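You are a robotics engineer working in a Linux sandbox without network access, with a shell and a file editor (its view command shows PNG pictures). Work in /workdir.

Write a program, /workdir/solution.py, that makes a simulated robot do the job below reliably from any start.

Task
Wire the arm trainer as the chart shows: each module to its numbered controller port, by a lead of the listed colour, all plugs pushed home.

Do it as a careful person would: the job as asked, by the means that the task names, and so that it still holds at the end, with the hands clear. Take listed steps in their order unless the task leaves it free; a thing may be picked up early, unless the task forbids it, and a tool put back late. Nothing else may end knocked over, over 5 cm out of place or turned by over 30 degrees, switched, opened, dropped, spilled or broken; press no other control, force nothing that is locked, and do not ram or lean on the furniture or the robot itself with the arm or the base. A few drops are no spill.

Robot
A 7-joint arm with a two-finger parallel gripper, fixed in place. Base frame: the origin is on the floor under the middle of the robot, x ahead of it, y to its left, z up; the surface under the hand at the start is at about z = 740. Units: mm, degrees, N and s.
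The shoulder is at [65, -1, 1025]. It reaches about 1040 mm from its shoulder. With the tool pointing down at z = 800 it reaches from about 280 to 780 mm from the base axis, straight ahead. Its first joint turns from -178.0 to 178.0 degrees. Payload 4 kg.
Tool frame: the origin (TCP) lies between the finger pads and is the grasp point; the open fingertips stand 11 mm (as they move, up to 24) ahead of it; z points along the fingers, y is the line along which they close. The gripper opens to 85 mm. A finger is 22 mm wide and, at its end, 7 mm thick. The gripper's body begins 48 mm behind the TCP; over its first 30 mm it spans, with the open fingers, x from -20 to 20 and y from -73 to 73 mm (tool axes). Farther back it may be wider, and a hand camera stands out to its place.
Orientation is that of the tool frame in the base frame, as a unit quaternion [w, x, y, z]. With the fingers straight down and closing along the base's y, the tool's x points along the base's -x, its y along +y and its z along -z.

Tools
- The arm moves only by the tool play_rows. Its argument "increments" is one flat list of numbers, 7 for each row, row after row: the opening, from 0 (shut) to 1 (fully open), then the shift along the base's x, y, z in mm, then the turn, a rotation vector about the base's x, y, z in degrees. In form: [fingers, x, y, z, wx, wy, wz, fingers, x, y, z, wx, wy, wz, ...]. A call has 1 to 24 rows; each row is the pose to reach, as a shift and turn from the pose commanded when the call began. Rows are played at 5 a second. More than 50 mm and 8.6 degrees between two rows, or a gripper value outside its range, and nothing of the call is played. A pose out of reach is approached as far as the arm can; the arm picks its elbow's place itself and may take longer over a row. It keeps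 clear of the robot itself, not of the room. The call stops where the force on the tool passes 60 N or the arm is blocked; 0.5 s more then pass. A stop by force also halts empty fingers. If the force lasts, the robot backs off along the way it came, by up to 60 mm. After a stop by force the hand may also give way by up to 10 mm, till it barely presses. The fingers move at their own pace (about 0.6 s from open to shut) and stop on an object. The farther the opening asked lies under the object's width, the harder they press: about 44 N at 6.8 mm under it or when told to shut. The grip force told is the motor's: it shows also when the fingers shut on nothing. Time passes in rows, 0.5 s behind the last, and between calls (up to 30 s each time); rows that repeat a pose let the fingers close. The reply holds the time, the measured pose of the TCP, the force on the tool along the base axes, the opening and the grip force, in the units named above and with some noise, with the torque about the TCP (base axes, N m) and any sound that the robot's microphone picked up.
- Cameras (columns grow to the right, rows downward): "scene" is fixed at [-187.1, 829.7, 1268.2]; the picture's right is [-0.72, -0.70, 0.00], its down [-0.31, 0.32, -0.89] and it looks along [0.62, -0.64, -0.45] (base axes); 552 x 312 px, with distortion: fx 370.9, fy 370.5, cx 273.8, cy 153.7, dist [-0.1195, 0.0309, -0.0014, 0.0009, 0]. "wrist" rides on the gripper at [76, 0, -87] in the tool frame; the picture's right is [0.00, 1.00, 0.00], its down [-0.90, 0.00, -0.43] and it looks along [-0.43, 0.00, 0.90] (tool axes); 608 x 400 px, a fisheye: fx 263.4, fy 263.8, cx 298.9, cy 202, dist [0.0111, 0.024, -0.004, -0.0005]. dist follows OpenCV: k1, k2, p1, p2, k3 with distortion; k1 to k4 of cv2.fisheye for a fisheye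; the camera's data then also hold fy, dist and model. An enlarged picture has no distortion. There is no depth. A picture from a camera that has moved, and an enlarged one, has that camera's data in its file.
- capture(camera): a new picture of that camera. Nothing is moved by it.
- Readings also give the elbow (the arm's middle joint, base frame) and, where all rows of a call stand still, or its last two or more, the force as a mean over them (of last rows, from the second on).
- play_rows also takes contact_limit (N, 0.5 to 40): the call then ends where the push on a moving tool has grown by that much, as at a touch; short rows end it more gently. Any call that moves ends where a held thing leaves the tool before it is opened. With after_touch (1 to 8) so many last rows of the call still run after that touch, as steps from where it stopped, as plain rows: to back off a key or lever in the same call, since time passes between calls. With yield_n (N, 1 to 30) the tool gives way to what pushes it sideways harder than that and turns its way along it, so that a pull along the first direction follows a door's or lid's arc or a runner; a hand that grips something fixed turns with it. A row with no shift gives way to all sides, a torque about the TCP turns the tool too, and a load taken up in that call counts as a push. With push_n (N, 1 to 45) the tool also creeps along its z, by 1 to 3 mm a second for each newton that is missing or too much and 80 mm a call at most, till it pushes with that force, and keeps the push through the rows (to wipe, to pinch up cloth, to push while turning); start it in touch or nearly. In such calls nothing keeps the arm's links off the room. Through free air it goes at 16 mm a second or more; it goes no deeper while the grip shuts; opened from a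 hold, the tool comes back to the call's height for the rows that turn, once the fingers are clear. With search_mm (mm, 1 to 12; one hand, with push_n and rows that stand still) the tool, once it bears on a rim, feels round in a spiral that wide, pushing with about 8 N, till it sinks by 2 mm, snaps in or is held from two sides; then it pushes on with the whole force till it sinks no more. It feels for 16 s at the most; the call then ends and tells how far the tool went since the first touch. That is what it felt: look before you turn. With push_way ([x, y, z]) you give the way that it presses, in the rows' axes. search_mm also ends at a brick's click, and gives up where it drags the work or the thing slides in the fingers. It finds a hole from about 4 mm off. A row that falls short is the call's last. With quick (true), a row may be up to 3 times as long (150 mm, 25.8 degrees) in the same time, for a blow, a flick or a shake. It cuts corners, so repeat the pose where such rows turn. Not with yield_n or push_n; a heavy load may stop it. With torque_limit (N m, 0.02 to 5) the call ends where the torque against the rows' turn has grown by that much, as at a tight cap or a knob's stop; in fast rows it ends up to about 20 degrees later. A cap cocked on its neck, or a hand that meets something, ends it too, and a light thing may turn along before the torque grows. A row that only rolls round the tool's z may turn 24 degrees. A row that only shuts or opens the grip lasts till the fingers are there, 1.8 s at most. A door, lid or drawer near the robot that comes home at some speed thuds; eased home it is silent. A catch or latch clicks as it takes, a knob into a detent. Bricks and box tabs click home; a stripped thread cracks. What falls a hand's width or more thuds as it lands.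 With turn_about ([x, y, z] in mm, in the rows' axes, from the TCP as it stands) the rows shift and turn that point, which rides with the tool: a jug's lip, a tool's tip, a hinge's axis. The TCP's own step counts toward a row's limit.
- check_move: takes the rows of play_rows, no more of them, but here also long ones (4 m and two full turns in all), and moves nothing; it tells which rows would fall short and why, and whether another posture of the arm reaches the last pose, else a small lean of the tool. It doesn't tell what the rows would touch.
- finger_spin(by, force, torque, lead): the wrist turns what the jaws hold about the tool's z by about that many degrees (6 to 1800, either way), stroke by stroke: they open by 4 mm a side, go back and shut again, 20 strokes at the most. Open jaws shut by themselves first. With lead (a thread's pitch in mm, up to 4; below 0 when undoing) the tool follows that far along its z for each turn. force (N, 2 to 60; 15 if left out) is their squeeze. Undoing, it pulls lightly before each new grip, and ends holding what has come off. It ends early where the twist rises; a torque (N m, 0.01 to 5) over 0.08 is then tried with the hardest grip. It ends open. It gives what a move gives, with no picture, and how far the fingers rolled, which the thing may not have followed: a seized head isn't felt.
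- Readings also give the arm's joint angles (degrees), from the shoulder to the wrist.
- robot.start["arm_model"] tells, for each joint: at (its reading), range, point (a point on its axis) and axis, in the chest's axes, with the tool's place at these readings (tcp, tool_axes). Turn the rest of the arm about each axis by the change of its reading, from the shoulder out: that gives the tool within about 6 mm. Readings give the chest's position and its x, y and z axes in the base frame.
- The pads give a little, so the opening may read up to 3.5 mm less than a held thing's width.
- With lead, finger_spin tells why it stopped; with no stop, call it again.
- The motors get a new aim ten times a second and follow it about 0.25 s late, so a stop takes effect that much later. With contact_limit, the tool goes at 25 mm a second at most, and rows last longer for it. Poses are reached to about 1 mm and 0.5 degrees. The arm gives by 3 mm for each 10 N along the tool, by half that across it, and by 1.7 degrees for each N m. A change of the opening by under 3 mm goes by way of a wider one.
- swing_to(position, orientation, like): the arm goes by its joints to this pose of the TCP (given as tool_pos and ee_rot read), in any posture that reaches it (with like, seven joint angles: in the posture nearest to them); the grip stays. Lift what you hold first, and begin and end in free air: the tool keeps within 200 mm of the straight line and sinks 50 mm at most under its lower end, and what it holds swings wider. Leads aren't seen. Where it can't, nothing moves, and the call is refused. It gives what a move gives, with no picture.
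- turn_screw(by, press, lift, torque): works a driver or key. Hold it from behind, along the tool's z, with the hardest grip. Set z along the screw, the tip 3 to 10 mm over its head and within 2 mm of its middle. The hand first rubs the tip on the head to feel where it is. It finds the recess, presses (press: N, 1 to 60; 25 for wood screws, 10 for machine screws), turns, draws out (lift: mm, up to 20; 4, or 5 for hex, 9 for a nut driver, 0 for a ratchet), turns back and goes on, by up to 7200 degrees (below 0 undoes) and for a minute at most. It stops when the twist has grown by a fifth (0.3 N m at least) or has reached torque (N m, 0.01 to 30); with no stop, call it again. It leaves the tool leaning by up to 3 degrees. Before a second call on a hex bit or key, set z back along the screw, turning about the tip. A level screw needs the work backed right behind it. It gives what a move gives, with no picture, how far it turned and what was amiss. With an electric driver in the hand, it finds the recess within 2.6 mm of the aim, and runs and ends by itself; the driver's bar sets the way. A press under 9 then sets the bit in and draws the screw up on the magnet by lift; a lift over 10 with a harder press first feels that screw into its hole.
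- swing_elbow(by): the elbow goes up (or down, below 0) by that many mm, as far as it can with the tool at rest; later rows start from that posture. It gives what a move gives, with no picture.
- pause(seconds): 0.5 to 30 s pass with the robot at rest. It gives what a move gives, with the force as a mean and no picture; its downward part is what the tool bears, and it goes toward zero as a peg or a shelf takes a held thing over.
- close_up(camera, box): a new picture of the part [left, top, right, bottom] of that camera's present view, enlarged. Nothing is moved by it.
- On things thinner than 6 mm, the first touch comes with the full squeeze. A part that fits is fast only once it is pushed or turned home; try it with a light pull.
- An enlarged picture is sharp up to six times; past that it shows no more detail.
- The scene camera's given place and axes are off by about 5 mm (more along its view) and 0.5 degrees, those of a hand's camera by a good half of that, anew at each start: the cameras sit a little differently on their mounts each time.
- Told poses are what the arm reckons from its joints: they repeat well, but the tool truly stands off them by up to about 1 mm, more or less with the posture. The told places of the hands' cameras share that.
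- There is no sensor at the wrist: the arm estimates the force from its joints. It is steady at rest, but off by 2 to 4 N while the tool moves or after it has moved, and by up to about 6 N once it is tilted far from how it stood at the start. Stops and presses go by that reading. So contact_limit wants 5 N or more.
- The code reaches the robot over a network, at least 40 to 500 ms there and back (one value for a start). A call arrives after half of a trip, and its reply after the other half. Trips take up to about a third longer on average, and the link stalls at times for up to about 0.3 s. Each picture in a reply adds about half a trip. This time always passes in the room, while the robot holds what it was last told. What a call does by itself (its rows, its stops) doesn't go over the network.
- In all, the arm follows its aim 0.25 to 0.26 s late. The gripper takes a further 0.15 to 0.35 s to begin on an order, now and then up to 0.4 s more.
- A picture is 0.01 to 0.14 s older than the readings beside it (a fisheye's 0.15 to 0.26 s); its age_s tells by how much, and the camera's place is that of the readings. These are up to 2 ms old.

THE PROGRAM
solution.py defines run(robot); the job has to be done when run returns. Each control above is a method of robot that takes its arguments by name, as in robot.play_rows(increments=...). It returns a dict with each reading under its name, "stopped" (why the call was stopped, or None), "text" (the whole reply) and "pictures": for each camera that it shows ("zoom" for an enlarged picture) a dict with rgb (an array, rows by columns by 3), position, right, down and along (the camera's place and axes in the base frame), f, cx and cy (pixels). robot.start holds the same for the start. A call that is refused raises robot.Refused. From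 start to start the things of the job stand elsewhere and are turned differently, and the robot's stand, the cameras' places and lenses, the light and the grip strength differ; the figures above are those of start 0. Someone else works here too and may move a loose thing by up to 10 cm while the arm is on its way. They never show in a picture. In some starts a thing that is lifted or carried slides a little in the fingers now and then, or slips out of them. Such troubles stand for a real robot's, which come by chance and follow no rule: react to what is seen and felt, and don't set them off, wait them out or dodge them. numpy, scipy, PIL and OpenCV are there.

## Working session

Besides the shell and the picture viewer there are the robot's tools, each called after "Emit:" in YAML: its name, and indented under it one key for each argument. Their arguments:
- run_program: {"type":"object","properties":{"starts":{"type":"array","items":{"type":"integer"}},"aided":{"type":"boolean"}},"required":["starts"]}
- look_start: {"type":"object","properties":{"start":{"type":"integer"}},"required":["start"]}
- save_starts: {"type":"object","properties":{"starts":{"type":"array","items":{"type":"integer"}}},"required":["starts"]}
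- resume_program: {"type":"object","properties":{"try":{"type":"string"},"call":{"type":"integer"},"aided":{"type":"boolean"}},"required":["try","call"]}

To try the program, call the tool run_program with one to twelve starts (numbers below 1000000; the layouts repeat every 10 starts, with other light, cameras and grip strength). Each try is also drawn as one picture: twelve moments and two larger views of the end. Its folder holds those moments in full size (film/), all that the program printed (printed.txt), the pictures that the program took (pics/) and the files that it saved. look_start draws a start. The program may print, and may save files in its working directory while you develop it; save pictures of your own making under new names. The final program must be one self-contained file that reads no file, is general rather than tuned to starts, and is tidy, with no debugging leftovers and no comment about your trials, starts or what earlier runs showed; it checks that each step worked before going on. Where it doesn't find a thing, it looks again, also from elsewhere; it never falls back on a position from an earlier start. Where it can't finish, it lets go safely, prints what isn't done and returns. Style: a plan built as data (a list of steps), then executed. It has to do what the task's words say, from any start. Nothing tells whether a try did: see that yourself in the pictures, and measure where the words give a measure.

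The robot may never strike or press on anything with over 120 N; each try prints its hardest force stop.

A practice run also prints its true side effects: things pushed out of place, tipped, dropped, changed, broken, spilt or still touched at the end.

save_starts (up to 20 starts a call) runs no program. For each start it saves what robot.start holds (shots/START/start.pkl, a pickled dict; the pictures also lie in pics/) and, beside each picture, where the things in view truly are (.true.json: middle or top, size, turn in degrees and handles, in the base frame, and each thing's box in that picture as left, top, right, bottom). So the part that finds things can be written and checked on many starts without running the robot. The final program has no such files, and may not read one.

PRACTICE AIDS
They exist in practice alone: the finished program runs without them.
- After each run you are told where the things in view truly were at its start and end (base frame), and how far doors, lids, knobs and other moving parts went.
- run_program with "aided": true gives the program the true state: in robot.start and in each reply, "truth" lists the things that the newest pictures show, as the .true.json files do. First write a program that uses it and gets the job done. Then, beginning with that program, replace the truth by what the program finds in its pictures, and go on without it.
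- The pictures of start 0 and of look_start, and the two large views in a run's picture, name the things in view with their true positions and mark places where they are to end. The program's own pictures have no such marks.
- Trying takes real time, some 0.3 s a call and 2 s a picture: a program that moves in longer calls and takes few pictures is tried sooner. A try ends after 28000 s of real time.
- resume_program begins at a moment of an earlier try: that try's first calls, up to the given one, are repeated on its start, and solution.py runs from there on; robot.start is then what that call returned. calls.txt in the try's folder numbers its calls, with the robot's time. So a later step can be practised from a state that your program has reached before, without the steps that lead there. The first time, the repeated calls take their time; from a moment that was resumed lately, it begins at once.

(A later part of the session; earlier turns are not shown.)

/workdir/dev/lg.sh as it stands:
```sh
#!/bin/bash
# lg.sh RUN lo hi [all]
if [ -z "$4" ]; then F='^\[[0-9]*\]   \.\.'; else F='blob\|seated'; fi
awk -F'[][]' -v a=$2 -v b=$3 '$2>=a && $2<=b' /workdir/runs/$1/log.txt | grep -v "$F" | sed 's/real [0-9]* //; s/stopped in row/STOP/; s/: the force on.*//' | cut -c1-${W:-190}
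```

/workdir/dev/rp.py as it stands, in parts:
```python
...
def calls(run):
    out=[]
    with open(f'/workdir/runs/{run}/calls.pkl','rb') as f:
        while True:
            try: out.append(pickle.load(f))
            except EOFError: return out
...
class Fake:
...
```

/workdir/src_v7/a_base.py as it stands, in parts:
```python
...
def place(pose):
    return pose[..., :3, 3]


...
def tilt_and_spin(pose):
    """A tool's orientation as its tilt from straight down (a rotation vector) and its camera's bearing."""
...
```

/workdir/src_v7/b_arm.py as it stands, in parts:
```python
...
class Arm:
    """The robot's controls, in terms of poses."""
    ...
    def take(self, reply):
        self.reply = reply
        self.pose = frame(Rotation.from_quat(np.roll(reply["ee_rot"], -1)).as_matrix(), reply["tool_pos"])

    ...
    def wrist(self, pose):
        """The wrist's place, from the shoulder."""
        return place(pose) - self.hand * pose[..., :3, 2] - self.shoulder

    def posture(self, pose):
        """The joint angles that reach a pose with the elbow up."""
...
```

```bash
cd /workdir; W=230 bash dev/lg.sh 024_start60 345 358 all | grep -v 'fit near\|deck'; echo; W=230 bash dev/lg.sh 024_start67 489 499 all | grep -v 'fit near\|deck'; echo; W=230 bash dev/lg.sh 024_start60 676 682 all | grep -v 'fit near\|deck'; cd dev; python - <<'E'
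from rp import *
for r,ns in (('60',(351,355,679)),('67',(494,))):
    c=calls('024_start'+r)
    for n in ns: print(r,n,[l for l in c[n][2]['text'].split('\n') if l.startswith(('stopped','heard','torque','ee_rot'))], np.array(c[n][1]['increments']).reshape(-1,7)[[0,6,-1] if len(c[n][1]['increments'])>49 else [0,-1]].round(1).tolist())
E
```

```text
[345] pick orange [-274.97, 108.8, -24.0] head 93.92 grasp 10 -0.22 0.00 0.00 pitch -0.00
[346]   .. play_rows 4 t 914.70 p [412.1, 526.2, 790.8] F [0.4, -0.4, -0.5] o 24.90 q [74, 51, 19, 116, -2, -34, -19]
[347]   .. play_rows 4 t 916.30 p [412.9, 525.6, 775.4] F [-0.1, 1.4, -0.4] o 24.90 q [74, 54, 18, 116, -3, -36, -19]
[348]   .. play_rows 2 t 918.00 p [412.8, 525.9, 775.3] F [-0.2, 1.1, -0.4] o 12.00 q [74, 54, 18, 116, -3, -36, -19]
[349] held tip [13.47, -1.1, 46.36] angle 39.80 1.12
[350]   .. play_rows 12 t 922.40 p [413.2, 525.5, 835.1] F [-0.2, 1.0, -2.7] o 12.00 q [74, 45, 19, 116, -2, -28, -17]
[350] option [0.0, 21.0, 0.0] spot [51.07, -5.15, 6.0] 100.00 side 176.20 drag 0.00 seating 29.85 9.94
[350] option [-135.0, 123.0, 0.0] spot [-357.2, 37.22, -24.0] 7.53 side 6.20 drag 0.00 seating 8.87 1.60
[350] lay at [-357.2, 37.22, -24.0] head -163.80
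[351]   .. play_rows 8 t 926.70 p [290.8, 524.3, 1001.1] F [2.7, 0.9, -2.3] o 12.00 q [97, 22, 27, 102, 19, 30, -50] STOP 7: the arm was blocked (forearm on the robot's body); the commanded pose is
[351] TROUBLE a move was stopped: STOP 7: the arm was blocked (forearm on the robot's body); the commanded pose is now the measured one
[352]   .. play_rows 6 t 931.30 p [368.6, 490.0, 1044.7] F [1.4, -1.7, -4.3] o 12.00 q [98, 21, 33, 102, 34, 32, -74] STOP 1: the arm was blocked (forearm on the robot's body); the commanded pose is
[352] TROUBLE in letting go the lead is caught
[353]   .. play_rows 22 t 934.60 p [386.6, 479.5, 1058.2] F [1.0, -0.3, -1.4] o 12.00 q [100, 20, 36, 102, 41, 32, -85] STOP 1: the arm was blocked (forearm on the robot's body); the commanded pose is
[354]   .. play_rows 2 t 936.10 p [386.3, 480.4, 1059.3] F [0.1, -0.2, -1.6] o 24.90 q [100, 20, 36, 102, 41, 32, -86] STOP 1: the arm was blocked (forearm on the robot's body); the commanded pose is
[355]   .. play_rows 1 t 937.30 p [386.7, 480.3, 1059.3] F [0.2, 0.3, -0.9] o 24.90 q [100, 20, 36, 102, 41, 32, -86] heard: thud STOP 1: the arm was blocked (arm near the robot's body); the commanded pose is n
[356]   .. play_rows 2 t 938.60 p [386.7, 480.3, 1059.4] F [0.4, 0.2, -1.0] o 24.90 q [100, 20, 36, 102, 41, 32, -86]
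[357]   .. play_rows 1 t 939.70 p [386.6, 480.1, 1064.1] F [-0.4, 0.0, -2.1] o 24.90 q [100, 20, 36, 102, 41, 33, -85]
[358]   .. play_rows 8 t 942.80 p [448.0, 181.4, 1067.0] F [-1.1, 1.3, 0.2] o 24.90 q [0, 7, -22, 98, -4, 60, 23]

[489]   .. play_rows 4 t 1162.60 p [481.7, 466.9, 780.5] F [-0.8, -1.3, -0.3] o 24.80 q [93, 66, 50, 86, -8, 30, -74]
[490]   .. play_rows 2 t 1164.30 p [481.6, 466.9, 780.4] F [-0.7, -0.8, 0.0] o 12.00 q [93, 66, 50, 86, -8, 30, -74]
[491] held tip [11.43, 0.55, 46.65] angle 35.61 1.03
[492]   .. play_rows 12 t 1168.10 p [481.5, 466.5, 840.8] F [-0.7, -1.2, -2.0] o 12.00 q [94, 60, 52, 86, -5, 35, -72]
[492] option [76.0, -21.0, 0.0] spot [297.28, 83.43, -24.0] 23.76 side -85.58 drag 24.16 seating 5.31 5.37
[492] option [195.0, -107.0, 0.0] spot [339.61, 74.52, -24.0] 12.92 side -165.58 drag 0.00 seating 14.33 30.22
[492] lay at [297.28, 83.43, -24.0] head 29.42
[493]   .. play_rows 8 t 1171.40 p [296.2, 362.8, 1042.5] F [-0.6, -1.2, -0.7] o 12.00 q [137, 37, 84, 103, 2, 55, -72]
[494]   .. play_rows 11 t 1172.20 p [296.5, 362.8, 1042.6] F [-0.4, -1.5, -0.8] o 12.00 q [137, 37, 84, 103, 3, 55, -72] STOP 1: the arm was blocked (arm near the robot's body); the commanded pose is n
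[494] TROUBLE a move was stopped: STOP 1: the arm was blocked (arm near the robot's body); the commanded pose is now the measured one
[495]   .. play_rows 6 t 1173.00 p [296.5, 362.8, 1042.6] F [-0.3, -1.3, -0.8] o 12.00 q [137, 37, 84, 103, 3, 55, -72] STOP 1: the arm was blocked (arm near the robot's body); the commanded pose is n
[495] TROUBLE in letting go the lead is caught
[496]   .. play_rows 22 t 1178.10 p [296.4, 362.7, 932.8] F [-0.9, -1.1, -0.6] o 12.00 q [131, 46, 73, 113, -4, 40, -75]
[497]   .. play_rows 22 t 1183.20 p [296.9, 363.1, 822.7] F [-0.3, -0.9, -0.5] o 12.00 q [124, 57, 61, 117, -12, 26, -78]
[498]   .. play_rows 8 t 1185.40 p [297.1, 362.8, 782.9] F [-1.3, -0.7, -0.4] o 12.00 q [122, 61, 57, 117, -15, 22, -79]
[499]   .. play_rows 2 t 1186.90 p [296.6, 362.8, 783.1] F [-1.2, -1.0, -0.1] o 24.80 q [122, 61, 57, 117, -15, 22, -79]

[676]   .. play_rows 2 t 1724.10 p [815.8, 89.7, 779.4] F [-1.9, -0.9, 2.1] o 12.00 q [12, 72, -11, 37, 36, 65, 102]
[677]   .. play_rows 12 t 1727.40 p [815.1, 89.7, 838.9] F [-2.1, 0.0, -1.2] o 12.00 q [12, 68, -12, 34, 35, 70, 105]
[678]   .. play_rows 12 t 1740.50 p [619.3, 193.9, 956.2] F [-0.8, -3.7, -4.3] o 12.00 q [27, 43, -10, 67, 34, 76, 77] STOP 9
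[679]   .. play_rows 10 t 1743.40 p [815.0, 92.8, 840.7] F [-0.8, -0.2, 0.5] o 12.00 q [13, 68, -12, 33, 34, 71, 106]
[679] TROUBLE a move was stopped: STOP 9
[680]   .. play_rows 6 t 1745.40 p [814.9, 92.5, 870.9] F [-0.5, 0.1, -1.7] o 12.00 q [13, 67, -12, 30, 34, 75, 108]
[680] put at [322.42, 47.01, -22.16] head 149.70
[681]   .. play_rows 7 t 1747.70 p [786.8, 81.6, 793.0] F [-1.3, 0.3, 0.2] o 12.00 q [15, 76, -7, 24, 32, 81, 85]
[682]   .. play_rows 4 t 1749.40 p [786.2, 81.7, 779.4] F [-0.6, -0.1, 1.5] o 12.00 q [15, 77, -7, 25, 32, 80, 84]
60 351 ['ee_rot: [-0.111, 0.897, 0.317, 0.287]', 'torque: [0.08, 0.27, 0.16]', "stopped in row 7: the arm was blocked (forearm on the robot's body); the commanded pose is now the measured one"] [[0.0, -26.7, 1.2, 29.4, -1.9, 2.2, -1.0], [0.0, -186.9, 8.5, 206.0, -13.9, 14.3, -7.5], [0.0, -186.9, 8.5, 206.0, -13.9, 14.3, -7.5]]
60 355 ['ee_rot: [-0.115, 0.908, 0.106, 0.388]', 'torque: [0.11, -0.15, -0.14]', 'heard: thud', "stopped in row 1: the arm was blocked (arm near the robot's body); the commanded pose is now the measured one"] [[0.3, 0.0, 0.0, 5.0, 0.0, 0.0, 0.0], [0.3, 0.0, 0.0, 5.0, 0.0, 0.0, 0.0]]
60 679 ['ee_rot: [0.189, 0.409, 0.889, -0.085]', 'torque: [0.05, -0.28, -0.15]'] [[0.0, 25.1, -4.1, 17.3, 1.2, 0.2, 1.2], [0.0, 161.7, -84.2, -65.3, 1.7, 0.4, 7.3], [0.0, 195.8, -104.2, -117.3, 1.8, 0.5, 8.8]]
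67 494 ['ee_rot: [0.031, 0.931, -0.081, 0.355]', 'torque: [0.15, -0.22, 0.36]', "stopped in row 1: the arm was blocked (arm near the robot's body); the commanded pose is now the measured one"] [[0.0, 0.0, -0.0, 1.7, -0.0, 0.0, -0.0], [0.0, 0.7, -0.0, 162.1, -0.1, 0.0, -0.1], [0.0, 0.8, -0.1, 193.6, -0.1, 0.0, -0.1]]
```

```bash
cd /workdir/dev; python - <<'E'
from rp import *
import glob
for r,ns in (('60',(350,351,352,353,355,357)),('67',(492,493,494))):
    c=calls('024_start'+r); arm=S.Arm(Fake(c))
    for n in ns:
        arm.take(c[n][2]); print(r,n,'elbow',c[n][2]['elbow'],'wrist',(arm.wrist(arm.pose)+arm.shoulder).round(),'tcp',S.place(arm.pose).round(),'tilt',S.tilt_and_spin(arm.pose)[0].round(),round(float(S.tilt_and_spin(arm.pose)[1])),'usual',arm.posture(arm.pose).round())
print(arm.upper,arm.fore,arm.hand,arm.shoulder)
print({k:v for k,v in c[0][2].items() if k not in('pictures','text','arm_model')})
print(c[0][2]['text'][:1500])
E
grep -l "robot's body" ../runs/*/log.txt; ls ../runs/024_start60/film | head -20; python - <<'E'
import cv2,glob,numpy as np
fs=sorted(glob.glob('/workdir/runs/024_start60/film/*'))
ims=[cv2.imread(f) for f in fs]; print([i.shape for i in ims][:3],ims[-1].shape)
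a=cv2.imread('/workdir/runs/024_start60/film.png'); print(a.shape); cv2.imwrite('/workdir/v/a.png',cv2.resize(a,None,fx=0.7,fy=0.7,interpolation=cv2.INTER_AREA))
E
```

```text
60 350 elbow [144.9, 285.2, 1322.0] wrist [ 254.  350. 1034.] tcp [413. 526. 835.] tilt [ 37. -34.   0.] 48 usual [  61.   44.    0.  116.  159.   30. -171.]
60 351 elbow [47.0, 159.0, 1413.9] wrist [ 153.  406. 1252.] tcp [ 291.  524. 1001.] tilt [ 23. -27.   0.] 39 usual [ 77.  21.   0. 101.  38.  34. -66.]
60 352 elbow [45.1, 150.9, 1417.0] wrist [ 177.  393. 1267.] tcp [ 369.  490. 1045.] tilt [ 20. -39.   0.] 20 usual [ 73.  19.   0. 101.  52.  40. -89.]
60 353 elbow [42.1, 148.0, 1418.1] wrist [ 178.  388. 1268.] tcp [ 387.  480. 1058.] tilt [ 19. -43.   0.] 14 usual [ 73.  18.   0. 101.  58.  41. -99.]
60 355 elbow [41.1, 148.9, 1418.2] wrist [ 176.  390. 1267.] tcp [ 387.  480. 1059.] tilt [ 19. -44.   0.] 13 usual [ 73.  19.   0. 101.  59.  42. -99.]
60 357 elbow [42.0, 146.0, 1419.1] wrist [ 176.  390. 1272.] tcp [ 387.  480. 1064.] tilt [ 19. -44.   0.] 13 usual [ 73.  18.   0. 101.  58.  42. -98.]
67 492 elbow [44.0, 367.1, 1231.0] wrist [ 279.  502. 1072.] tcp [482. 466. 841.] tilt [ -7. -41.   0.] -10 usual [  66.   50.    0.   84.   57.   50. -116.]
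67 493 elbow [-120.9, 184.0, 1356.8] wrist [  94.  398. 1274.] tcp [ 296.  363. 1042.] tilt [ -7. -41.   0.] -10 usual [  85.   17.    0.  102.   44.   72. -114.]
67 494 elbow [-120.9, 184.0, 1356.8] wrist [  94.  398. 1274.] tcp [ 296.  363. 1043.] tilt [ -7. -41.   0.] -10 usual [  85.   17.    0.  102.   44.   72. -114.]
420.7446494015106 314.40747446585937 309.50016155084637 [  59.9    0.  1024.8]
{'stopped': None, 't': 0.0, 'tool_pos': [1.7, 376.1, 1071.3], 'ee_rot': [0.0, 0.0, 1.0, 0.0], 'force': [0.0, 0.0, 0.0], 'torque': [0.0, 0.0, 0.0], 'opening': 85.1, 'finger_force': 0.1, 'joint angles': [98.3, 9.8, -0.4, 90.9, 0.1, 79.2, 81.3], 'elbow': [54.9, 71.9, 1439.2], 'chest position': [-0.1, -0.0, 1024.8], 'chest axes': [[1.0, 0.0, 0.0], [0.0, 1.0, 0.0], [0.0, 0.0, 1.0]]}
t: 0.0
tool_pos: [1.7, 376.1, 1071.3]
ee_rot: [0.0, 0.0, 1.0, 0.0]
force: [0.0, 0.0, 0.0]
torque: [0.0, 0.0, 0.0]
opening: 85.1
finger_force: 0.1
joint angles: [98.3, 9.8, -0.4, 90.9, 0.1, 79.2, 81.3]
elbow: [54.9, 71.9, 1439.2]
chest position: [-0.1, -0.0, 1024.8]
chest axes: [[1.0, 0.0, 0.0], [0.0, 1.0, 0.0], [0.0, 0.0, 1.0]]
../runs/018_start46/log.txt
../runs/018_start47/log.txt
../runs/024_start60/log.txt
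../runs/024_start67/log.txt
00_0s.png
01_51s.png
02_111s.png
03_193s.png
04_318s.png
05_516s.png
06_806s.png
07_1004s.png
08_1235s.png
09_1519s.png
10_1876s.png
11_2309s.png
[(400, 640, 3), (400, 640, 3), (400, 640, 3)] (400, 640, 3)
(1000, 1280, 3)
```

View /workdir/v/a.png

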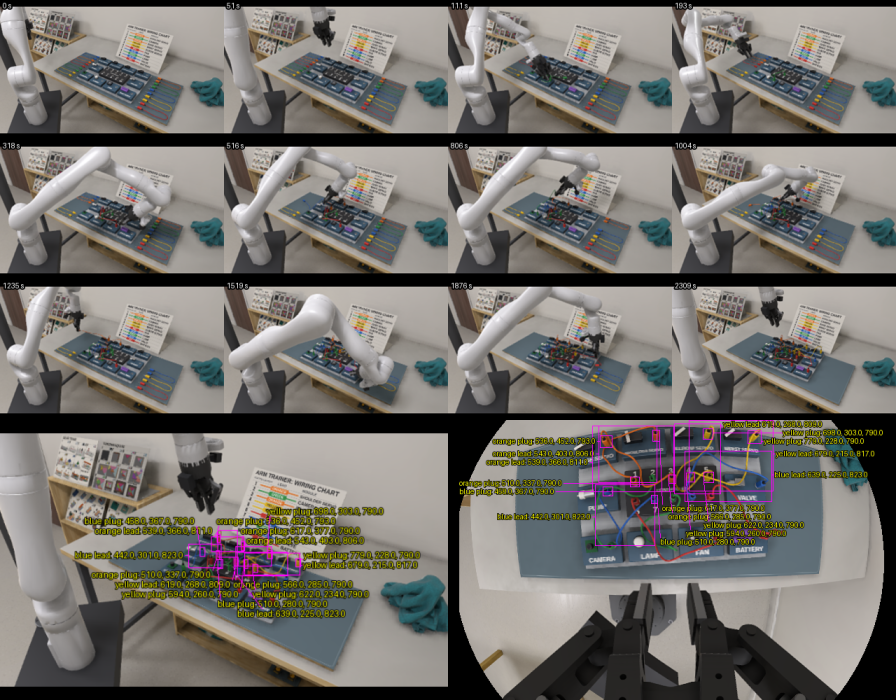

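```bash
cd /workdir && cat src/b_arm.py && wc src/*.py
```

```text
# ---------------------------------------------------------------------------- the robot

class Arm:
    """The robot's controls, in terms of poses."""

    def __init__(self, robot):
        self.robot = robot
        start = robot.start
        self.take(start)
        self.asked = min(start["opening"], STROKE)
        model = start["arm_model"]
        chest = frame(np.transpose(start["chest axes"]), start["chest position"])
        joints = apply(chest, [*model["point"], model["tcp"]])
        self.shoulder = np.array([*joints[0, :2], joints[1, 2]])
        self.upper, self.fore, self.hand = norm(np.diff(joints[1::2], axis=0), axis=1)
        self.camera = View.of(start["pictures"]["wrist"])
        self.camera_in_tool = inv(self.pose) @ self.camera.pose
        self.mount = frame()            # how the camera truly sits, from where it is told to

    def take(self, reply):
        self.reply = reply
        self.pose = frame(Rotation.from_quat(np.roll(reply["ee_rot"], -1)).as_matrix(), reply["tool_pos"])

    def call(self, name, **arguments):
        try:
            reply = getattr(self.robot, name)(**arguments)
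        except self.robot.Refused as refusal:
            raise Trouble(f"{name} was refused: {refusal}") from refusal
        if "tool_pos" in reply:
            self.take(reply)
        return reply

    def wrist(self, pose):
        """The wrist's place, from the shoulder."""
        return place(pose) - self.hand * pose[..., :3, 2] - self.shoulder

    def posture(self, pose):
        """The joint angles that reach a pose with the elbow up."""
        wrist = self.wrist(pose)
        span = norm(wrist, axis=-1)
        elbow = np.arccos(np.clip((span ** 2 - self.upper ** 2 - self.fore ** 2)
                                  / (2 * self.upper * self.fore), -1, 1))
        shoulder = (np.arccos(wrist[..., 2] / span)
                    - np.arctan2(self.fore * np.sin(elbow), self.upper + self.fore * np.cos(elbow)))
        forearm = euler("ZY", bearing(wrist), np.degrees(shoulder + elbow))
        rest = np.swapaxes(forearm, -1, -2) @ pose[..., :3, :3]
        return np.degrees([np.radians(bearing(wrist)), shoulder, 0 * span, elbow,
                           -np.arctan2(rest[..., 1, 2], rest[..., 0, 2]),
                           np.arccos(np.clip(rest[..., 2, 2], -1, 1)),
                           np.arctan2(rest[..., 2, 1], rest[..., 2, 0])])

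    def strain(self, pose):
        """The cost of a pose for being near the limits of the arm."""
        wrist = self.wrist(pose)
        span = norm(wrist, axis=-1)
        _, shoulder, _, _, _, bend, roll = self.posture(pose)
        spin = abs(wrap(tilt_and_spin(pose)[1] - bearing(wrist)))
        return (shortfall(self.upper + self.fore - span, 14, 45) + shortfall(span, 275, 340)
                + shortfall(norm(wrist[..., :2], axis=-1), 220, 300) + shortfall(shoulder, 0, 16)
                + shortfall(-bend, -110, -95) + shortfall(-spin, -152, -130)
                + (bend > 45) * shortfall(-abs(roll), -170, -150))

    def within_reach(self, pose):
        """The pose, shifted toward the robot or away from it if the usual posture needs that."""
        wrist = self.wrist(pose)
        level, height = norm(wrist[..., :2], axis=-1), wrist[..., 2]
        near = np.sqrt(np.maximum((self.fore + 3) ** 2 - (height - self.upper) ** 2, 222 ** 2))
        far = np.sqrt(np.maximum((self.upper + self.fore - 14.5) ** 2 - height ** 2, 0))
        return shifted(pose, (np.clip(level, near, far) - level)[..., None] * heading(bearing(wrist)))

    def path(self, start, goal, least=0):
        """Poses from start to goal, a row apart; the hand never rolls past its stop.

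        With a least number of rows it sets off and arrives so softly that a hanging lead hardly swings.
        """
        (tilt0, spin0), (tilt1, spin1) = tilt_and_spin(start), tilt_and_spin(goal)
        side0, side1 = bearing(self.wrist(start)), bearing(self.wrist(goal))
        spin = wrap(side1 - side0) + wrap(spin1 - side1) - wrap(spin0 - side0)

        def between(part):
            axes = turn(tilt0 + np.outer(part, tilt1 - tilt0)) @ attitude(spin0 + part * spin, 0)
            return self.within_reach(frame(axes, place(start) + np.outer(part, place(goal) - place(start))))

        fine = between(np.linspace(0, 1, 41))
        rows = max(40 * norm(np.diff(place(fine), axis=0), axis=1).max() / 46,
                   40 * norm(turn_between(fine[:-1], fine[1:]), axis=1).max() / 8, 1)
        count = int(np.ceil(max(1.9 * rows, least) if least else rows))
        part = np.arange(1, count + 1) / count
        poses = between(part ** 3 * (10 - 15 * part + 6 * part ** 2) if least else part)
        return np.concatenate([fine[:1], poses]) if norm(place(fine[0]) - place(start)) > 2 else poses

    def play(self, rows, **options):
        rows = [float(x) for row in rows for x in (self.asked / STROKE, *row)]
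        return self.call("play_rows", increments=rows, **options)

    def move(self, *goals, least=0, **options):
        """Goes through the poses in free air and comes to rest at the last."""
        for attempt in range(3):
            goals = self.follow(goals, least, options)
            if not goals:
                return
            dbg("SHORT", attempt, place(goals[0]), "from", place(self.pose), self.reply["joint angles"])  #D
            if attempt == 1:
                with suppress(Trouble):
                    self.call("swing_elbow", by=300)
        self.swing(self.within_reach(goals[-1]))

    def follow(self, goals, least, options):
        """Plays the way through the poses; gives those that are left where the arm fell short."""
        poses, ends = [self.pose], []
        for goal in goals:
            poses += list(self.path(poses[-1], goal, least))
            ends.append(len(poses) - 1)
        poses = np.array(poses + poses[-1:])
        for first in range(1, len(poses), 24):
            part = poses[first:first + 24]
            reply = self.play(np.hstack([place(part) - place(self.pose), turn_between(self.pose, part)]), **options)
            if reply["stopped"]:
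                raise Trouble(f"a move was stopped: {reply['stopped']}")
            if not self.is_at(part[-1]):
                if norm(reply["force"]) > 14:
                    raise Trouble("something is in the hand's way")
                off = norm(place(part) - place(self.pose), axis=1) + 5 * norm(turn_between(self.pose, part), axis=1)
                return [goal for goal, end in zip(goals, ends) if end > first + off.argmin()] or goals[-1:]
        return []

    def glide(self, goal, least=23):
        """Goes to a pose softly, in stages that one call each can play."""
        whole = self.path(self.pose, goal)
        stages = int(np.ceil(len(whole) / 11))
        for stage in range(1, stages + 1):
            self.move(whole[len(whole) * stage // stages - 1], least=least)

    def is_at(self, goal):
        return norm(place(goal) - place(self.pose)) < 4 and norm(turn_between(self.pose, goal)) < 2.5

    def swing(self, goal):
        """Goes to a pose by the joints, into the usual posture."""
        dbg("SWING", place(goal), "from", place(self.pose), self.reply["joint angles"])  #D
        if min(goal[2, 3], self.pose[2, 3]) < TABLE_Z + 190:       # too low for so loose a way
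            raise Trouble("the arm didn't get where it should")
        quaternion = np.roll(Rotation.from_matrix(goal[:3, :3]).as_quat(), 1)
        self.call("swing_to", position=place(goal).tolist(), orientation=quaternion.tolist(),
                  like=self.posture(goal).tolist())
        if not self.is_at(goal):
            raise Trouble("the arm didn't get where it should")

    def unwind(self):
        """Takes up the usual posture if the arm has drifted far from it."""
        if abs(np.array(self.reply["joint angles"]) - self.posture(self.pose)).max() > 35:
            self.swing(self.pose)

    def feel(self, shift, step=2.0, limit=6.0):
        """Moves slowly by a shift, or till the tool touches something; tells whether it did."""
        count = int(np.clip(np.ceil(norm(shift) / step), 1, 24))
        rows = [[*(shift * (k + 1) / count), 0, 0, 0] for k in range(count)]
        return bool(self.play(rows, contact_limit=limit)["stopped"])

    def rise(self, height):
        """Goes slowly up; tells whether something held the hand back, which it must do twice at the same place."""
        start, last = self.pose[2, 3], -np.inf
        while self.feel((start + height - self.pose[2, 3]) * UP, step=5, limit=5):
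            if self.pose[2, 3] - last < 6:
                return True
            last = self.pose[2, 3]
            self.nudge(min(15, last - start) * -UP)
        return False

    def nudge(self, shift, count=1):
        """Shifts the arm's aim, whatever the tool bears."""
        return self.play([[*(shift * min(k + 1, count) / count), 0, 0, 0] for k in range(count + 1)])

    def fingers(self, opening):
        self.asked = opening
        self.play([[0] * 6] * 2)

    def holds(self):
        return self.asked == 0 and self.reply["opening"] > 2

    def photo(self, points):
        """An enlarged picture from the hand camera that covers the points."""
        local = apply(inv(self.pose @ self.camera_in_tool @ self.mount), points)
        plane = np.clip(local[:, :2] / np.maximum(local[:, 2:], 1), -1.45, 1.45)
        (x0, y0), (x1, y1) = plane.min(0), plane.max(0)
        quad = self.camera.pixels(grid((x0, x1), (y0, y1), (1,))).reshape(2, 2, 2)
        box = np.array([quad[0, :, 0].max(), quad[:, 0, 1].max(), quad[1, :, 0].min(), quad[:, 1, 1].min()])
        box = np.clip(box, 0, self.camera.rgb.shape[1::-1] * 2)
        view = View.of(self.call("close_up", camera="wrist", box=[int(x) for x in box])["pictures"]["zoom"])
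        view.pose = view.pose @ self.mount
        return view

    def aimed(self, point, distance, side, lean):
        """The pose from which the camera looks straight at a point."""
        axes = attitude(side, lean)
        return frame(axes, point - axes @ apply(self.camera_in_tool, distance * UP))


  381  2311 17591 src/a_base.py
  197  1140 10141 src/b_arm.py
  406  2539 22322 src/c_survey.py
  790  5148 43380 src/d_work.py
   62   400  3410 src/hook.py
 1836 11538 96844 total
```

```bash
cd /workdir && sed -n 1,330p src/d_work.py
```

```text
# ---------------------------------------------------------------------------- the work

Grasps = namedtuple("Grasps", "tool opening cost upright")


def possible_grasps():
    """The tool's poses in the frame of a lying plug.

    Only those from behind at a low slant let the plug be stood upright; the others serve to move it.
    """
    skews = (0, -12, 12, -24, 24, -34, 34)
    side, lean, skew = np.vstack([grid((0,), (60, 55, 50, 45), skews[:5]),
                                  grid((0,), (-25, -12, 0, 12, 25, 35), skews),
                                  grid((180,), (-25, -12, 0, 12, 25, 35, 45, 55), skews)]).T
    upright = (side == 0) & (lean >= 45)
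    axes = attitude(side + skew, lean)
    back = np.where(upright, 5.0, 0.0)          # the pads bear on the rear half of the body
    ahead = np.where(upright, 13.2 - PAD * np.cos(np.radians(lean)), 10 * np.sin(np.radians(lean)))
    tips = (heading(side + skew) * ahead[:, None] - np.outer(back, [1, 0, 0])
            + np.outer(PAD * abs(np.sin(np.radians(lean))) + 1 - BODY[2], UP))
    cost = np.where(upright, (lean - 56) ** 2 / 20, 55 + abs(lean) / 10 + side / 20) + skew ** 2 / 70
    return Grasps(frame(axes, tips - FINGERTIP * axes[..., 2]), AJAR + 0.35 * abs(skew), cost, upright)


GRASPS = possible_grasps()
OUTLINE = np.vstack([grid((-12, -4, 4, 12), (-6, 6), (3,)), [BOOT, 0.7 * TIP, TIP]])     # points of a plug
HOOKS = np.array([[82.0, 0.0, -95.0], [-54.0, 0.0, -100.0]])    # what stands out from the hand: its camera and a stub
SIDES = np.arange(0, 360, 10)


def peek_pose(tool):
    """Where the hand stands, a little back from a grasp, to have a close look at the plug."""
    tilt, spin = tilt_and_spin(tool)
    axes = turn(tilt * 40 / np.maximum(norm(tilt, axis=-1, keepdims=True), 40)) @ attitude(spin, 0)
    return frame(axes, apply(tool, FINGERTIP * UP) - (FINGERTIP + 70) * axes[..., 2] + 10 * UP)


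def squared(grip):
    """How a plug sits in the tool once the pads have squared it."""
    pin, side = unit(grip[..., :3, 0] * [1, 0, 1]), np.sign(grip[..., 1:2, 1]) * ASIDE
    return frame(np.stack([pin, side, np.cross(pin, side)], -1), place(grip) * [1, 0, 1])


def standing(hole, side):
    """A plug with its tip at the hole and the face that lay on top toward the bearing `side`."""
    return frame(euler("ZY", side, 90), hole + TIP[0] * UP)


def drawn_length(plug, way):
    """How far along a way a held plug's cable reaches when it is drawn out by a plug's weight."""
    return CABLE - 2 * BEND * (1 - np.sqrt(np.clip(1 - plug[..., :3, 0] @ way, 0, 2) / 2))[..., None]


class Wirer:
    """Carries out the steps of a plan."""

    def __init__(self, arm, bench, plan):
        self.arm, self.bench = arm, bench
        self.ends = {step: np.array(step.ends) for step in plan}    # where its plugs were last; loose ones first
        self.colour = self.grip = None      # of the held plug; grip is its pose in the tool
        self.tether = None                  # where the other end of the held lead is
        self.source = None                  # where the held plug lay, if its lead has been left as it was since
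        self.rises = defaultdict(list)      # socket: how far from home its plug stood, each time that it went in
        self.tools = {}                     # socket: the tool's pose, on the deck, that seated its plug
        self.tried = []                     # where grasps have failed
        self.used = []                      # where plugs of the present lead were laid, and whether by hand
        self.patience = 110                 # how often a plug may yet be taken up

    # ------------------------------------------------------------------------ room to move

    def clearance(self, tool):
        """How far the hand stays from the nearest thing."""
        return self.bench.solid.gap(apply(tool, np.vstack([points for points, _, _ in hand_parts(AJAR)]))).min(-1)

    def crowding(self, tool, opening=AJAR):
        """The cost of a pose for want of room; a tight one is a last resort."""
        cost = 0
        for points, tight, ample in hand_parts(opening):
            gap = self.bench.solid.gap(apply(tool, points)).min(-1)
            cost += np.minimum(shortfall(gap, tight, ample), 60 + 15 * (tight - gap).clip(0)) + UNFIT * (gap < tight - 3)
        return cost

    def snagging(self, tools):
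        """The cost of poses in which the hand could get under an arching cable."""
        hooks = apply(tools, HOOKS)
        height = hooks[..., 2] - self.bench.deck[2, 3]
        columns = hooks.reshape(-1, 1, 3) + np.outer((5, 20, 35, 50), UP)
        gaps = self.bench.top.sample(columns, self.arch_gaps).min(1).reshape(height.shape)
        return 45 * (np.clip((35 - gaps) / 20, 0, 1) * np.clip((135 - height) / 30, 0, 1) * (height > 20)).max(-1)

    def burden(self, tool, opening=AJAR):
        """The cost of a pose, to the arm and for want of room."""
        return self.arm.strain(tool) + self.crowding(tool, opening)

    def travel(self, goal, rise):
        """Goes up, over and down to a pose, high enough to clear everything."""
        for height in range(rise, rise + 200, 20):
            over = shifted(goal, height * UP)
            up = shifted(self.arm.pose, max(0, over[2, 3] - self.arm.pose[2, 3]) * UP)
            if self.clearance(self.arm.path(up, over)).min() > 33:
                break
        self.arm.move(up, over, goal)

    def rise_clear(self):
        """Raises the open hand out from among the cables; if one has caught on it, backs off the way that it pulls."""
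        arm = self.arm
        start = arm.pose
        for swerve in (0, 60, -60, 120, -120, 180):
            before = np.array(arm.reply["force"])
            if not arm.rise(max(self.bench.deck[2, 3] + 180 - arm.pose[2, 3], 5)):
                return
            pull = unit((arm.reply["force"] - before) * [1, 1, 0])
            dbg("HOOKED", place(arm.pose), arm.reply["force"], before)  #D
            arm.move(frame(start[:3, :3], [*place(arm.pose)[:2], start[2, 3]]), start)
            arm.feel(euler("Z", swerve) @ (45 * pull), step=5, limit=5)
        raise Trouble("a cable has caught on the hand")

    def lift(self):
        """Lifts the held plug a little; if something holds the hand back, the plug is left where it was."""
        start = self.arm.pose
        if self.arm.rise(60):
            self.arm.move(start)
            self.grip = None
            raise Trouble("a cable has caught on the hand")

    def map_room(self, lead):
        """Maps how far the ground round each place is level and bare but for this lead, and where cables arch."""
        bench = self.bench
        cables, clutter, arches = np.zeros((3, *bench.top.rgb.shape[:2]), np.uint8)
        for colour, mask in bench.masks.items():
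            mask, strands = morph(mask, cv2.MORPH_OPEN, 1), bench.strands[colour]
            others = mask & ~np.isin(strands, [plug.strand for plug in lead if plug.colour == colour])
            cables |= mask
            clutter |= others
            arches |= others & np.isin(strands, [bench.strand_at(colour, apply(bench.deck, place(plug.pose)))
                                                 for plug in bench.seated.values() if plug.colour == colour])
        self.arch_gaps, self.cable_gaps = [
            cv2.distanceTransform(1 - mask, cv2.DIST_L2, 5) / bench.top.scale(place(bench.deck))
            for mask in (arches, cables)]
        heights = bench.solid.heights
        cells = bench.solid.corner + Relief.STEP * np.dstack(np.indices(heights.shape)[::-1])
        points = np.dstack([cells, heights])
        bare = ((bench.top.sample(points, morph(clutter, cv2.MORPH_DILATE, 2)) == 0)
                & (morph(heights, cv2.MORPH_GRADIENT, 1) == 0)
                & (heights == bench.ground.heights) & (heights > TABLE_Z))
        self.room = Relief.STEP * cv2.distanceTransform(bare.astype(np.uint8), cv2.DIST_L2, 5)
        points = points[::6, ::6][self.room[::6, ::6] > 8]
        self.spots = frame(euler("Z", np.arange(0, 360, 15)), points[:, None] + BODY[2] * UP).reshape(-1, 4, 4)

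    def want_of_room(self, spots, ample):
        """The cost of spots for being narrow; from a ledge on the trainer a plug would fall between its parts."""
        room = self.bench.solid.at(apply(spots, np.outer((-24, -8, 8, 20), AHEAD)), self.room).min(-1)
        return 3 * shortfall(room, 6, ample) + 60 * (room < 0.45 * ample) * (spots[:, 2, 3] > self.bench.deck[2, 3])

    def best_spot(self, cost, by_hand):
        """The index of the spot that costs least, with the grasp from behind that is to follow, and that cost.

        by_hand: the held plug is put there, else the hanging one.
        """
        if not len(cost):
            raise Trouble("there is no room to lay a plug")
        cost = cost + self.want_of_room(self.spots, 24 if by_hand else 38)
        cost += sum(15 * (level_distance(place(self.spots), point) < 40) for point, how in self.used if how == by_hand)
        keep = np.argsort(cost)[:2000]
        straight = np.flatnonzero(GRASPS.upright & (GRASPS.opening == AJAR))[1::2]
        cost = cost[keep] + np.minimum(UNFIT / 2, (self.burden(self.spots[keep, None] @ GRASPS.tool[straight])
                                                   + GRASPS.cost[straight]).min(1))
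        if by_hand:
            cost += self.burden(self.spots[keep] @ inv(self.grip))
        return keep[cost.argmin()], cost.min()

    def tether_costs(self, anchor):
        """The cost of each spot for a plug whose cable comes from an anchor.

        Slack would push the plug about, and on its way up from the mat it would loop round the modules.
        """
        bend = apply(self.spots, 2.5 * BOOT)
        route = 2.5 * norm(BOOT) + level_distance(bend, anchor)
        slant = wrap(bearing(bend - anchor) - bearing(self.spots[:, :3, 0]))
        slack = np.maximum(228 - level_distance(place(self.spots), anchor), 0)
        harmless = np.where(self.spots[:, 2, 3] > self.bench.deck[2, 3], 22, 7)
        return shortfall(-route, -252, -238) + (slack / harmless) ** 2 + (slant / 20) ** 2

    def find_lane(self):
        """Poses for the held plug and the hanging one, between which the lead lies about straight."""
        angle, length = grid(range(-40, 41, 10), (200, 235, 265, 290)).T
        tails = frame(euler("Z", 180 + angle), length[:, None] * heading(180 + angle))
        room = self.bench.solid.at(apply(self.spots, place(tails)), self.room)
        between = self.bench.solid.at(apply(self.spots, place(tails) / 2), self.room)
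        cost = 2 * shortfall(room, 6, 36) + 4 * (between < 6) + (angle / 15) ** 2 + ((290 - length) / 28) ** 2
        on_trainer = self.spots[:, 2, 3] > self.bench.deck[2, 3]
        index, total = self.best_spot(cost.min(1) + 15 * on_trainer, by_hand=True)
        tail = self.spots[index] @ tails[cost[index].argmin()]
        tail[2, 3] = self.bench.solid.at(place(tail)) + BODY[2]
        dbg("lane", total)  #D
        return self.spots[index], tail

    # ------------------------------------------------------------------------ picking up and laying down

    def grasp_costs(self, plug, pose):
        """The cost of each way to grip a plug that lies at this pose."""
        tools = pose @ GRASPS.tool
        cost = (GRASPS.cost + self.prospects + self.snagging(tools)
                + 0.3 * self.burden(self.arm.within_reach(peek_pose(tools)))
                + [self.burden(tool, opening) for tool, opening in zip(tools, GRASPS.opening)])
        others = np.reshape([apply(other.pose, OUTLINE) for other in self.bench.loose if other is not plug], (-1, 3))
        x, y, z = np.moveaxis(apply(inv(tools), others), -1, 0)
        width = GRASPS.opening[:, None] / 2 + 8 + np.clip(FINGERTIP - z - 3, 0, 7)
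        cost += 70 * ((abs(x) < PAD + 2) & (abs(y) < width) & (z < FINGERTIP + 2)).any(1)
        return cost + sum(25 * (norm(place(tools) - point, axis=1) < 8) for point in self.tried)

    def grasp_cost(self, plug):
        return self.grasp_costs(plug, plug.pose).min() + 200 * max(0, 0.85 - plug.agreement)

    def look_closely(self, plug):
        """A picture of a lying plug, and its pose; it may be propped up, or lie higher than it seemed."""
        middle = place(plug.pose)
        view = self.arm.photo(middle + grid((-34, 34), (-34, 34), (0,)))
        clues = Clues(view, self.bench.gains, middle)
        flat = np.diag([3, 3, 0]), (0, 0, 8)
        free = np.array([2.5 * AHEAD, 2.5 * ASIDE, 8 * unit(middle - place(self.bench.top.pose))]), (22, 15, 10)
        pose, agreement = clues.confirm(plug.pose, plug.colour, flat, free)
        if agreement < 0.9:
            pose, agreement = max((pose, agreement), clues.confirm(plug.pose @ REVERSED, plug.colour, flat, free),
                                  key=lambda fit: fit[1])
        if agreement < 0.7:
            raise Trouble(f"the {plug.colour} plug isn't where it was")
        lowest = min(self.bench.ground.at(place(pose)) + BODY[2], middle[2])
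        middle = view.on_level(view.project(place(pose)), max(pose[2, 3], lowest))
        return view, frame(euler("ZY", bearing(pose[:3, 0]), -np.degrees(np.arcsin(pose[2, 0]))), middle)

    def cable_at(self, view, plug_pose, points):
        """Which of the points have a cable in front of them in a picture of a plug."""
        colours = sum(colour_masks(view.rgb, self.bench.gains).values())
        cables = view.cover(morph(colours, cv2.MORPH_OPEN, view.scale(place(plug_pose))), plug_pose, BODY + 1.5, 0)
        return view.sample(points, cables) > 0

    def pick(self, plug):
        """Grips a plug and lifts it a little; tells whether it can be stood upright in this grip."""
        arm = self.arm
        choice = self.grasp_costs(plug, plug.pose).argmin()
        arm.asked = GRASPS.opening[choice]
        self.travel(peek_pose(plug.pose @ GRASPS.tool[choice]), 40)
        view, pose = self.look_closely(plug)
        costs = self.grasp_costs(plug, pose)
        costs[choice] -= 3
        changed, choice = costs.argmin() != choice, costs.argmin()
        tool, opening = pose @ GRASPS.tool[choice], GRASPS.opening[choice]
        dbg("pick", plug.colour, apply(inv(self.bench.deck), place(pose)), "head", wrap(bearing(pose[:3, 0]) - bearing(self.bench.deck[:3, 0])), "grasp", choice, costs[choice], arm.strain(tool), self.crowding(tool, opening), "pitch", -np.degrees(np.arcsin(pose[2, 0])))  #D
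        if self.burden(tool, opening) >= UNFIT:
            raise Trouble(f"the fingers can't get at the {plug.colour} plug")
        self.tried.append(place(tool))
        footprint = apply(tool, raster((-PAD - 2, PAD + 2, -opening / 2 - 8, opening / 2 + 8), 1) + FINGERTIP * UP)
        footprint[..., 2] = pose[2, 3] - 4
        over_cable = self.cable_at(view, pose, footprint).sum() > 12
        if over_cable: dbg("OVER CABLE", int(self.cable_at(view, pose, footprint).sum()))  #D
        tool = shifted(tool, 3.4 * over_cable * UP)
        arm.asked = opening
        if changed:
            self.travel(shifted(tool, 16 * UP), 40)
        else:
            arm.move(shifted(tool, 35 * UP), shifted(tool, 16 * UP))
        if arm.feel(place(tool) - place(arm.pose), step=4):
            arm.nudge(1.5 * UP)
        if arm.pose[2, 3] - tool[2, 3] > 6:
            raise Trouble("the fingers landed on something")
        self.close_on(plug.colour, pose)
        if GRASPS.upright[choice] and not self.check_grip(self.photo_of_held(), 1.5):
            raise Trouble(f"the {plug.colour} plug isn't made out in the fingers")
        self.lift()
        self.tried.pop()
        self.source = pose
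        return GRASPS.upright[choice]

    def close_on(self, colour, pose):
        """Shuts the fingers on a plug, flat or across its edges; if they catch a cable too, once more a little higher."""
        arm, opening = self.arm, self.arm.asked

        def shut():
            arm.fingers(0)
            if abs(arm.reply["opening"] - 12) > 1.5: dbg("OPENING", arm.reply["opening"])  #D
            return abs(arm.reply["opening"] - 2 * BODY[1]) < 1.5 or abs(arm.reply["opening"] - DIAGONAL) < 0.8

        if not shut():
            arm.fingers(opening)
            arm.nudge(3 * UP)
            if not shut():
                raise Trouble("the fingers didn't close on the plug alone")
        self.colour, self.grip, self.source = colour, squared(inv(arm.pose) @ pose), None

    def photo_of_held(self, *holes):
        """A picture of the held plug, of what lies just ahead of its pin, and of the hole that it is meant for."""
        points = apply(self.arm.pose @ self.grip, grid((-28, 64), (-26, 26), (-12, 12)))
        return self.arm.photo(np.vstack([points, *(hole + corners((-14, 14, -14, 14)) for hole in holes)]))

    def check_grip(self, view, doubt):
        """Finds how the plug sits in the fingers, since it may slide or turn; tells whether it was made out."""
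        pose = self.arm.pose @ self.grip
        axes = pose[:3, :3].T
        roll = 45 * (self.arm.reply["opening"] > DIAGONAL - 2)
        pose, agreement = Clues(view, self.bench.gains, place(pose), roll).confirm(
            pose, self.colour, (axes * [[doubt], [0.7], [0.3]], (0.7, 0.5 * doubt, 0.5)),
            (axes * [[4], [0.7], [3]], (0.7, 13, 0.5)))
        if agreement > 0.6:
            self.grip = inv(self.arm.pose) @ pose
        dbg("held tip", apply(self.grip, TIP), "angle", np.degrees(np.arctan2(self.grip[0, 0], self.grip[2, 0])), agreement)  #D
        dbg_grip(self)  #D
        return agreement > 0.6

    def hanging(self, axes, tip):
        """The tool's poses with these axes at which the lead's free plug hangs with its tip at a point."""
        plug = frame(axes) @ self.grip
        aside = BEND * np.sqrt(2 * np.clip(1 - plug[..., 2:3, 0], 0, 2)) * unit(np.cross(UP, plug[..., :3, 1]))
        return frame(axes, tip + (drawn_length(plug, -UP) + norm(TIP - BOOT)) * UP - aside - apply(plug, BOOT))

    def drawing(self, axes, spot):
        """The tool's poses with these axes at which the lead has just drawn its free plug to a spot."""
        plug, way = frame(axes) @ self.grip, unit(spot[:3, 0] - 0.7 * UP)
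        return frame(axes, apply(spot, BOOT) - (drawn_length(plug, way) - 6) * way - apply(plug, BOOT))

    def handiest(self, poses, like):
        """Of several series of poses (in columns), the one that the arm does best with its hand about as in `like`."""
        near = self.arm.within_reach(poses)
        cost = ((self.arm.strain(near) + norm(place(near) - place(poses), axis=-1)).max(0) + self.crowding(near[-1])
                + norm(turn_between(like, poses[0]), axis=-1) / 8)
        return near[:, cost.argmin()]

    def lay(self, tip_now, spot, then):
        """Lifts the lead till its other plug hangs free, and lays that one down at the spot.
```

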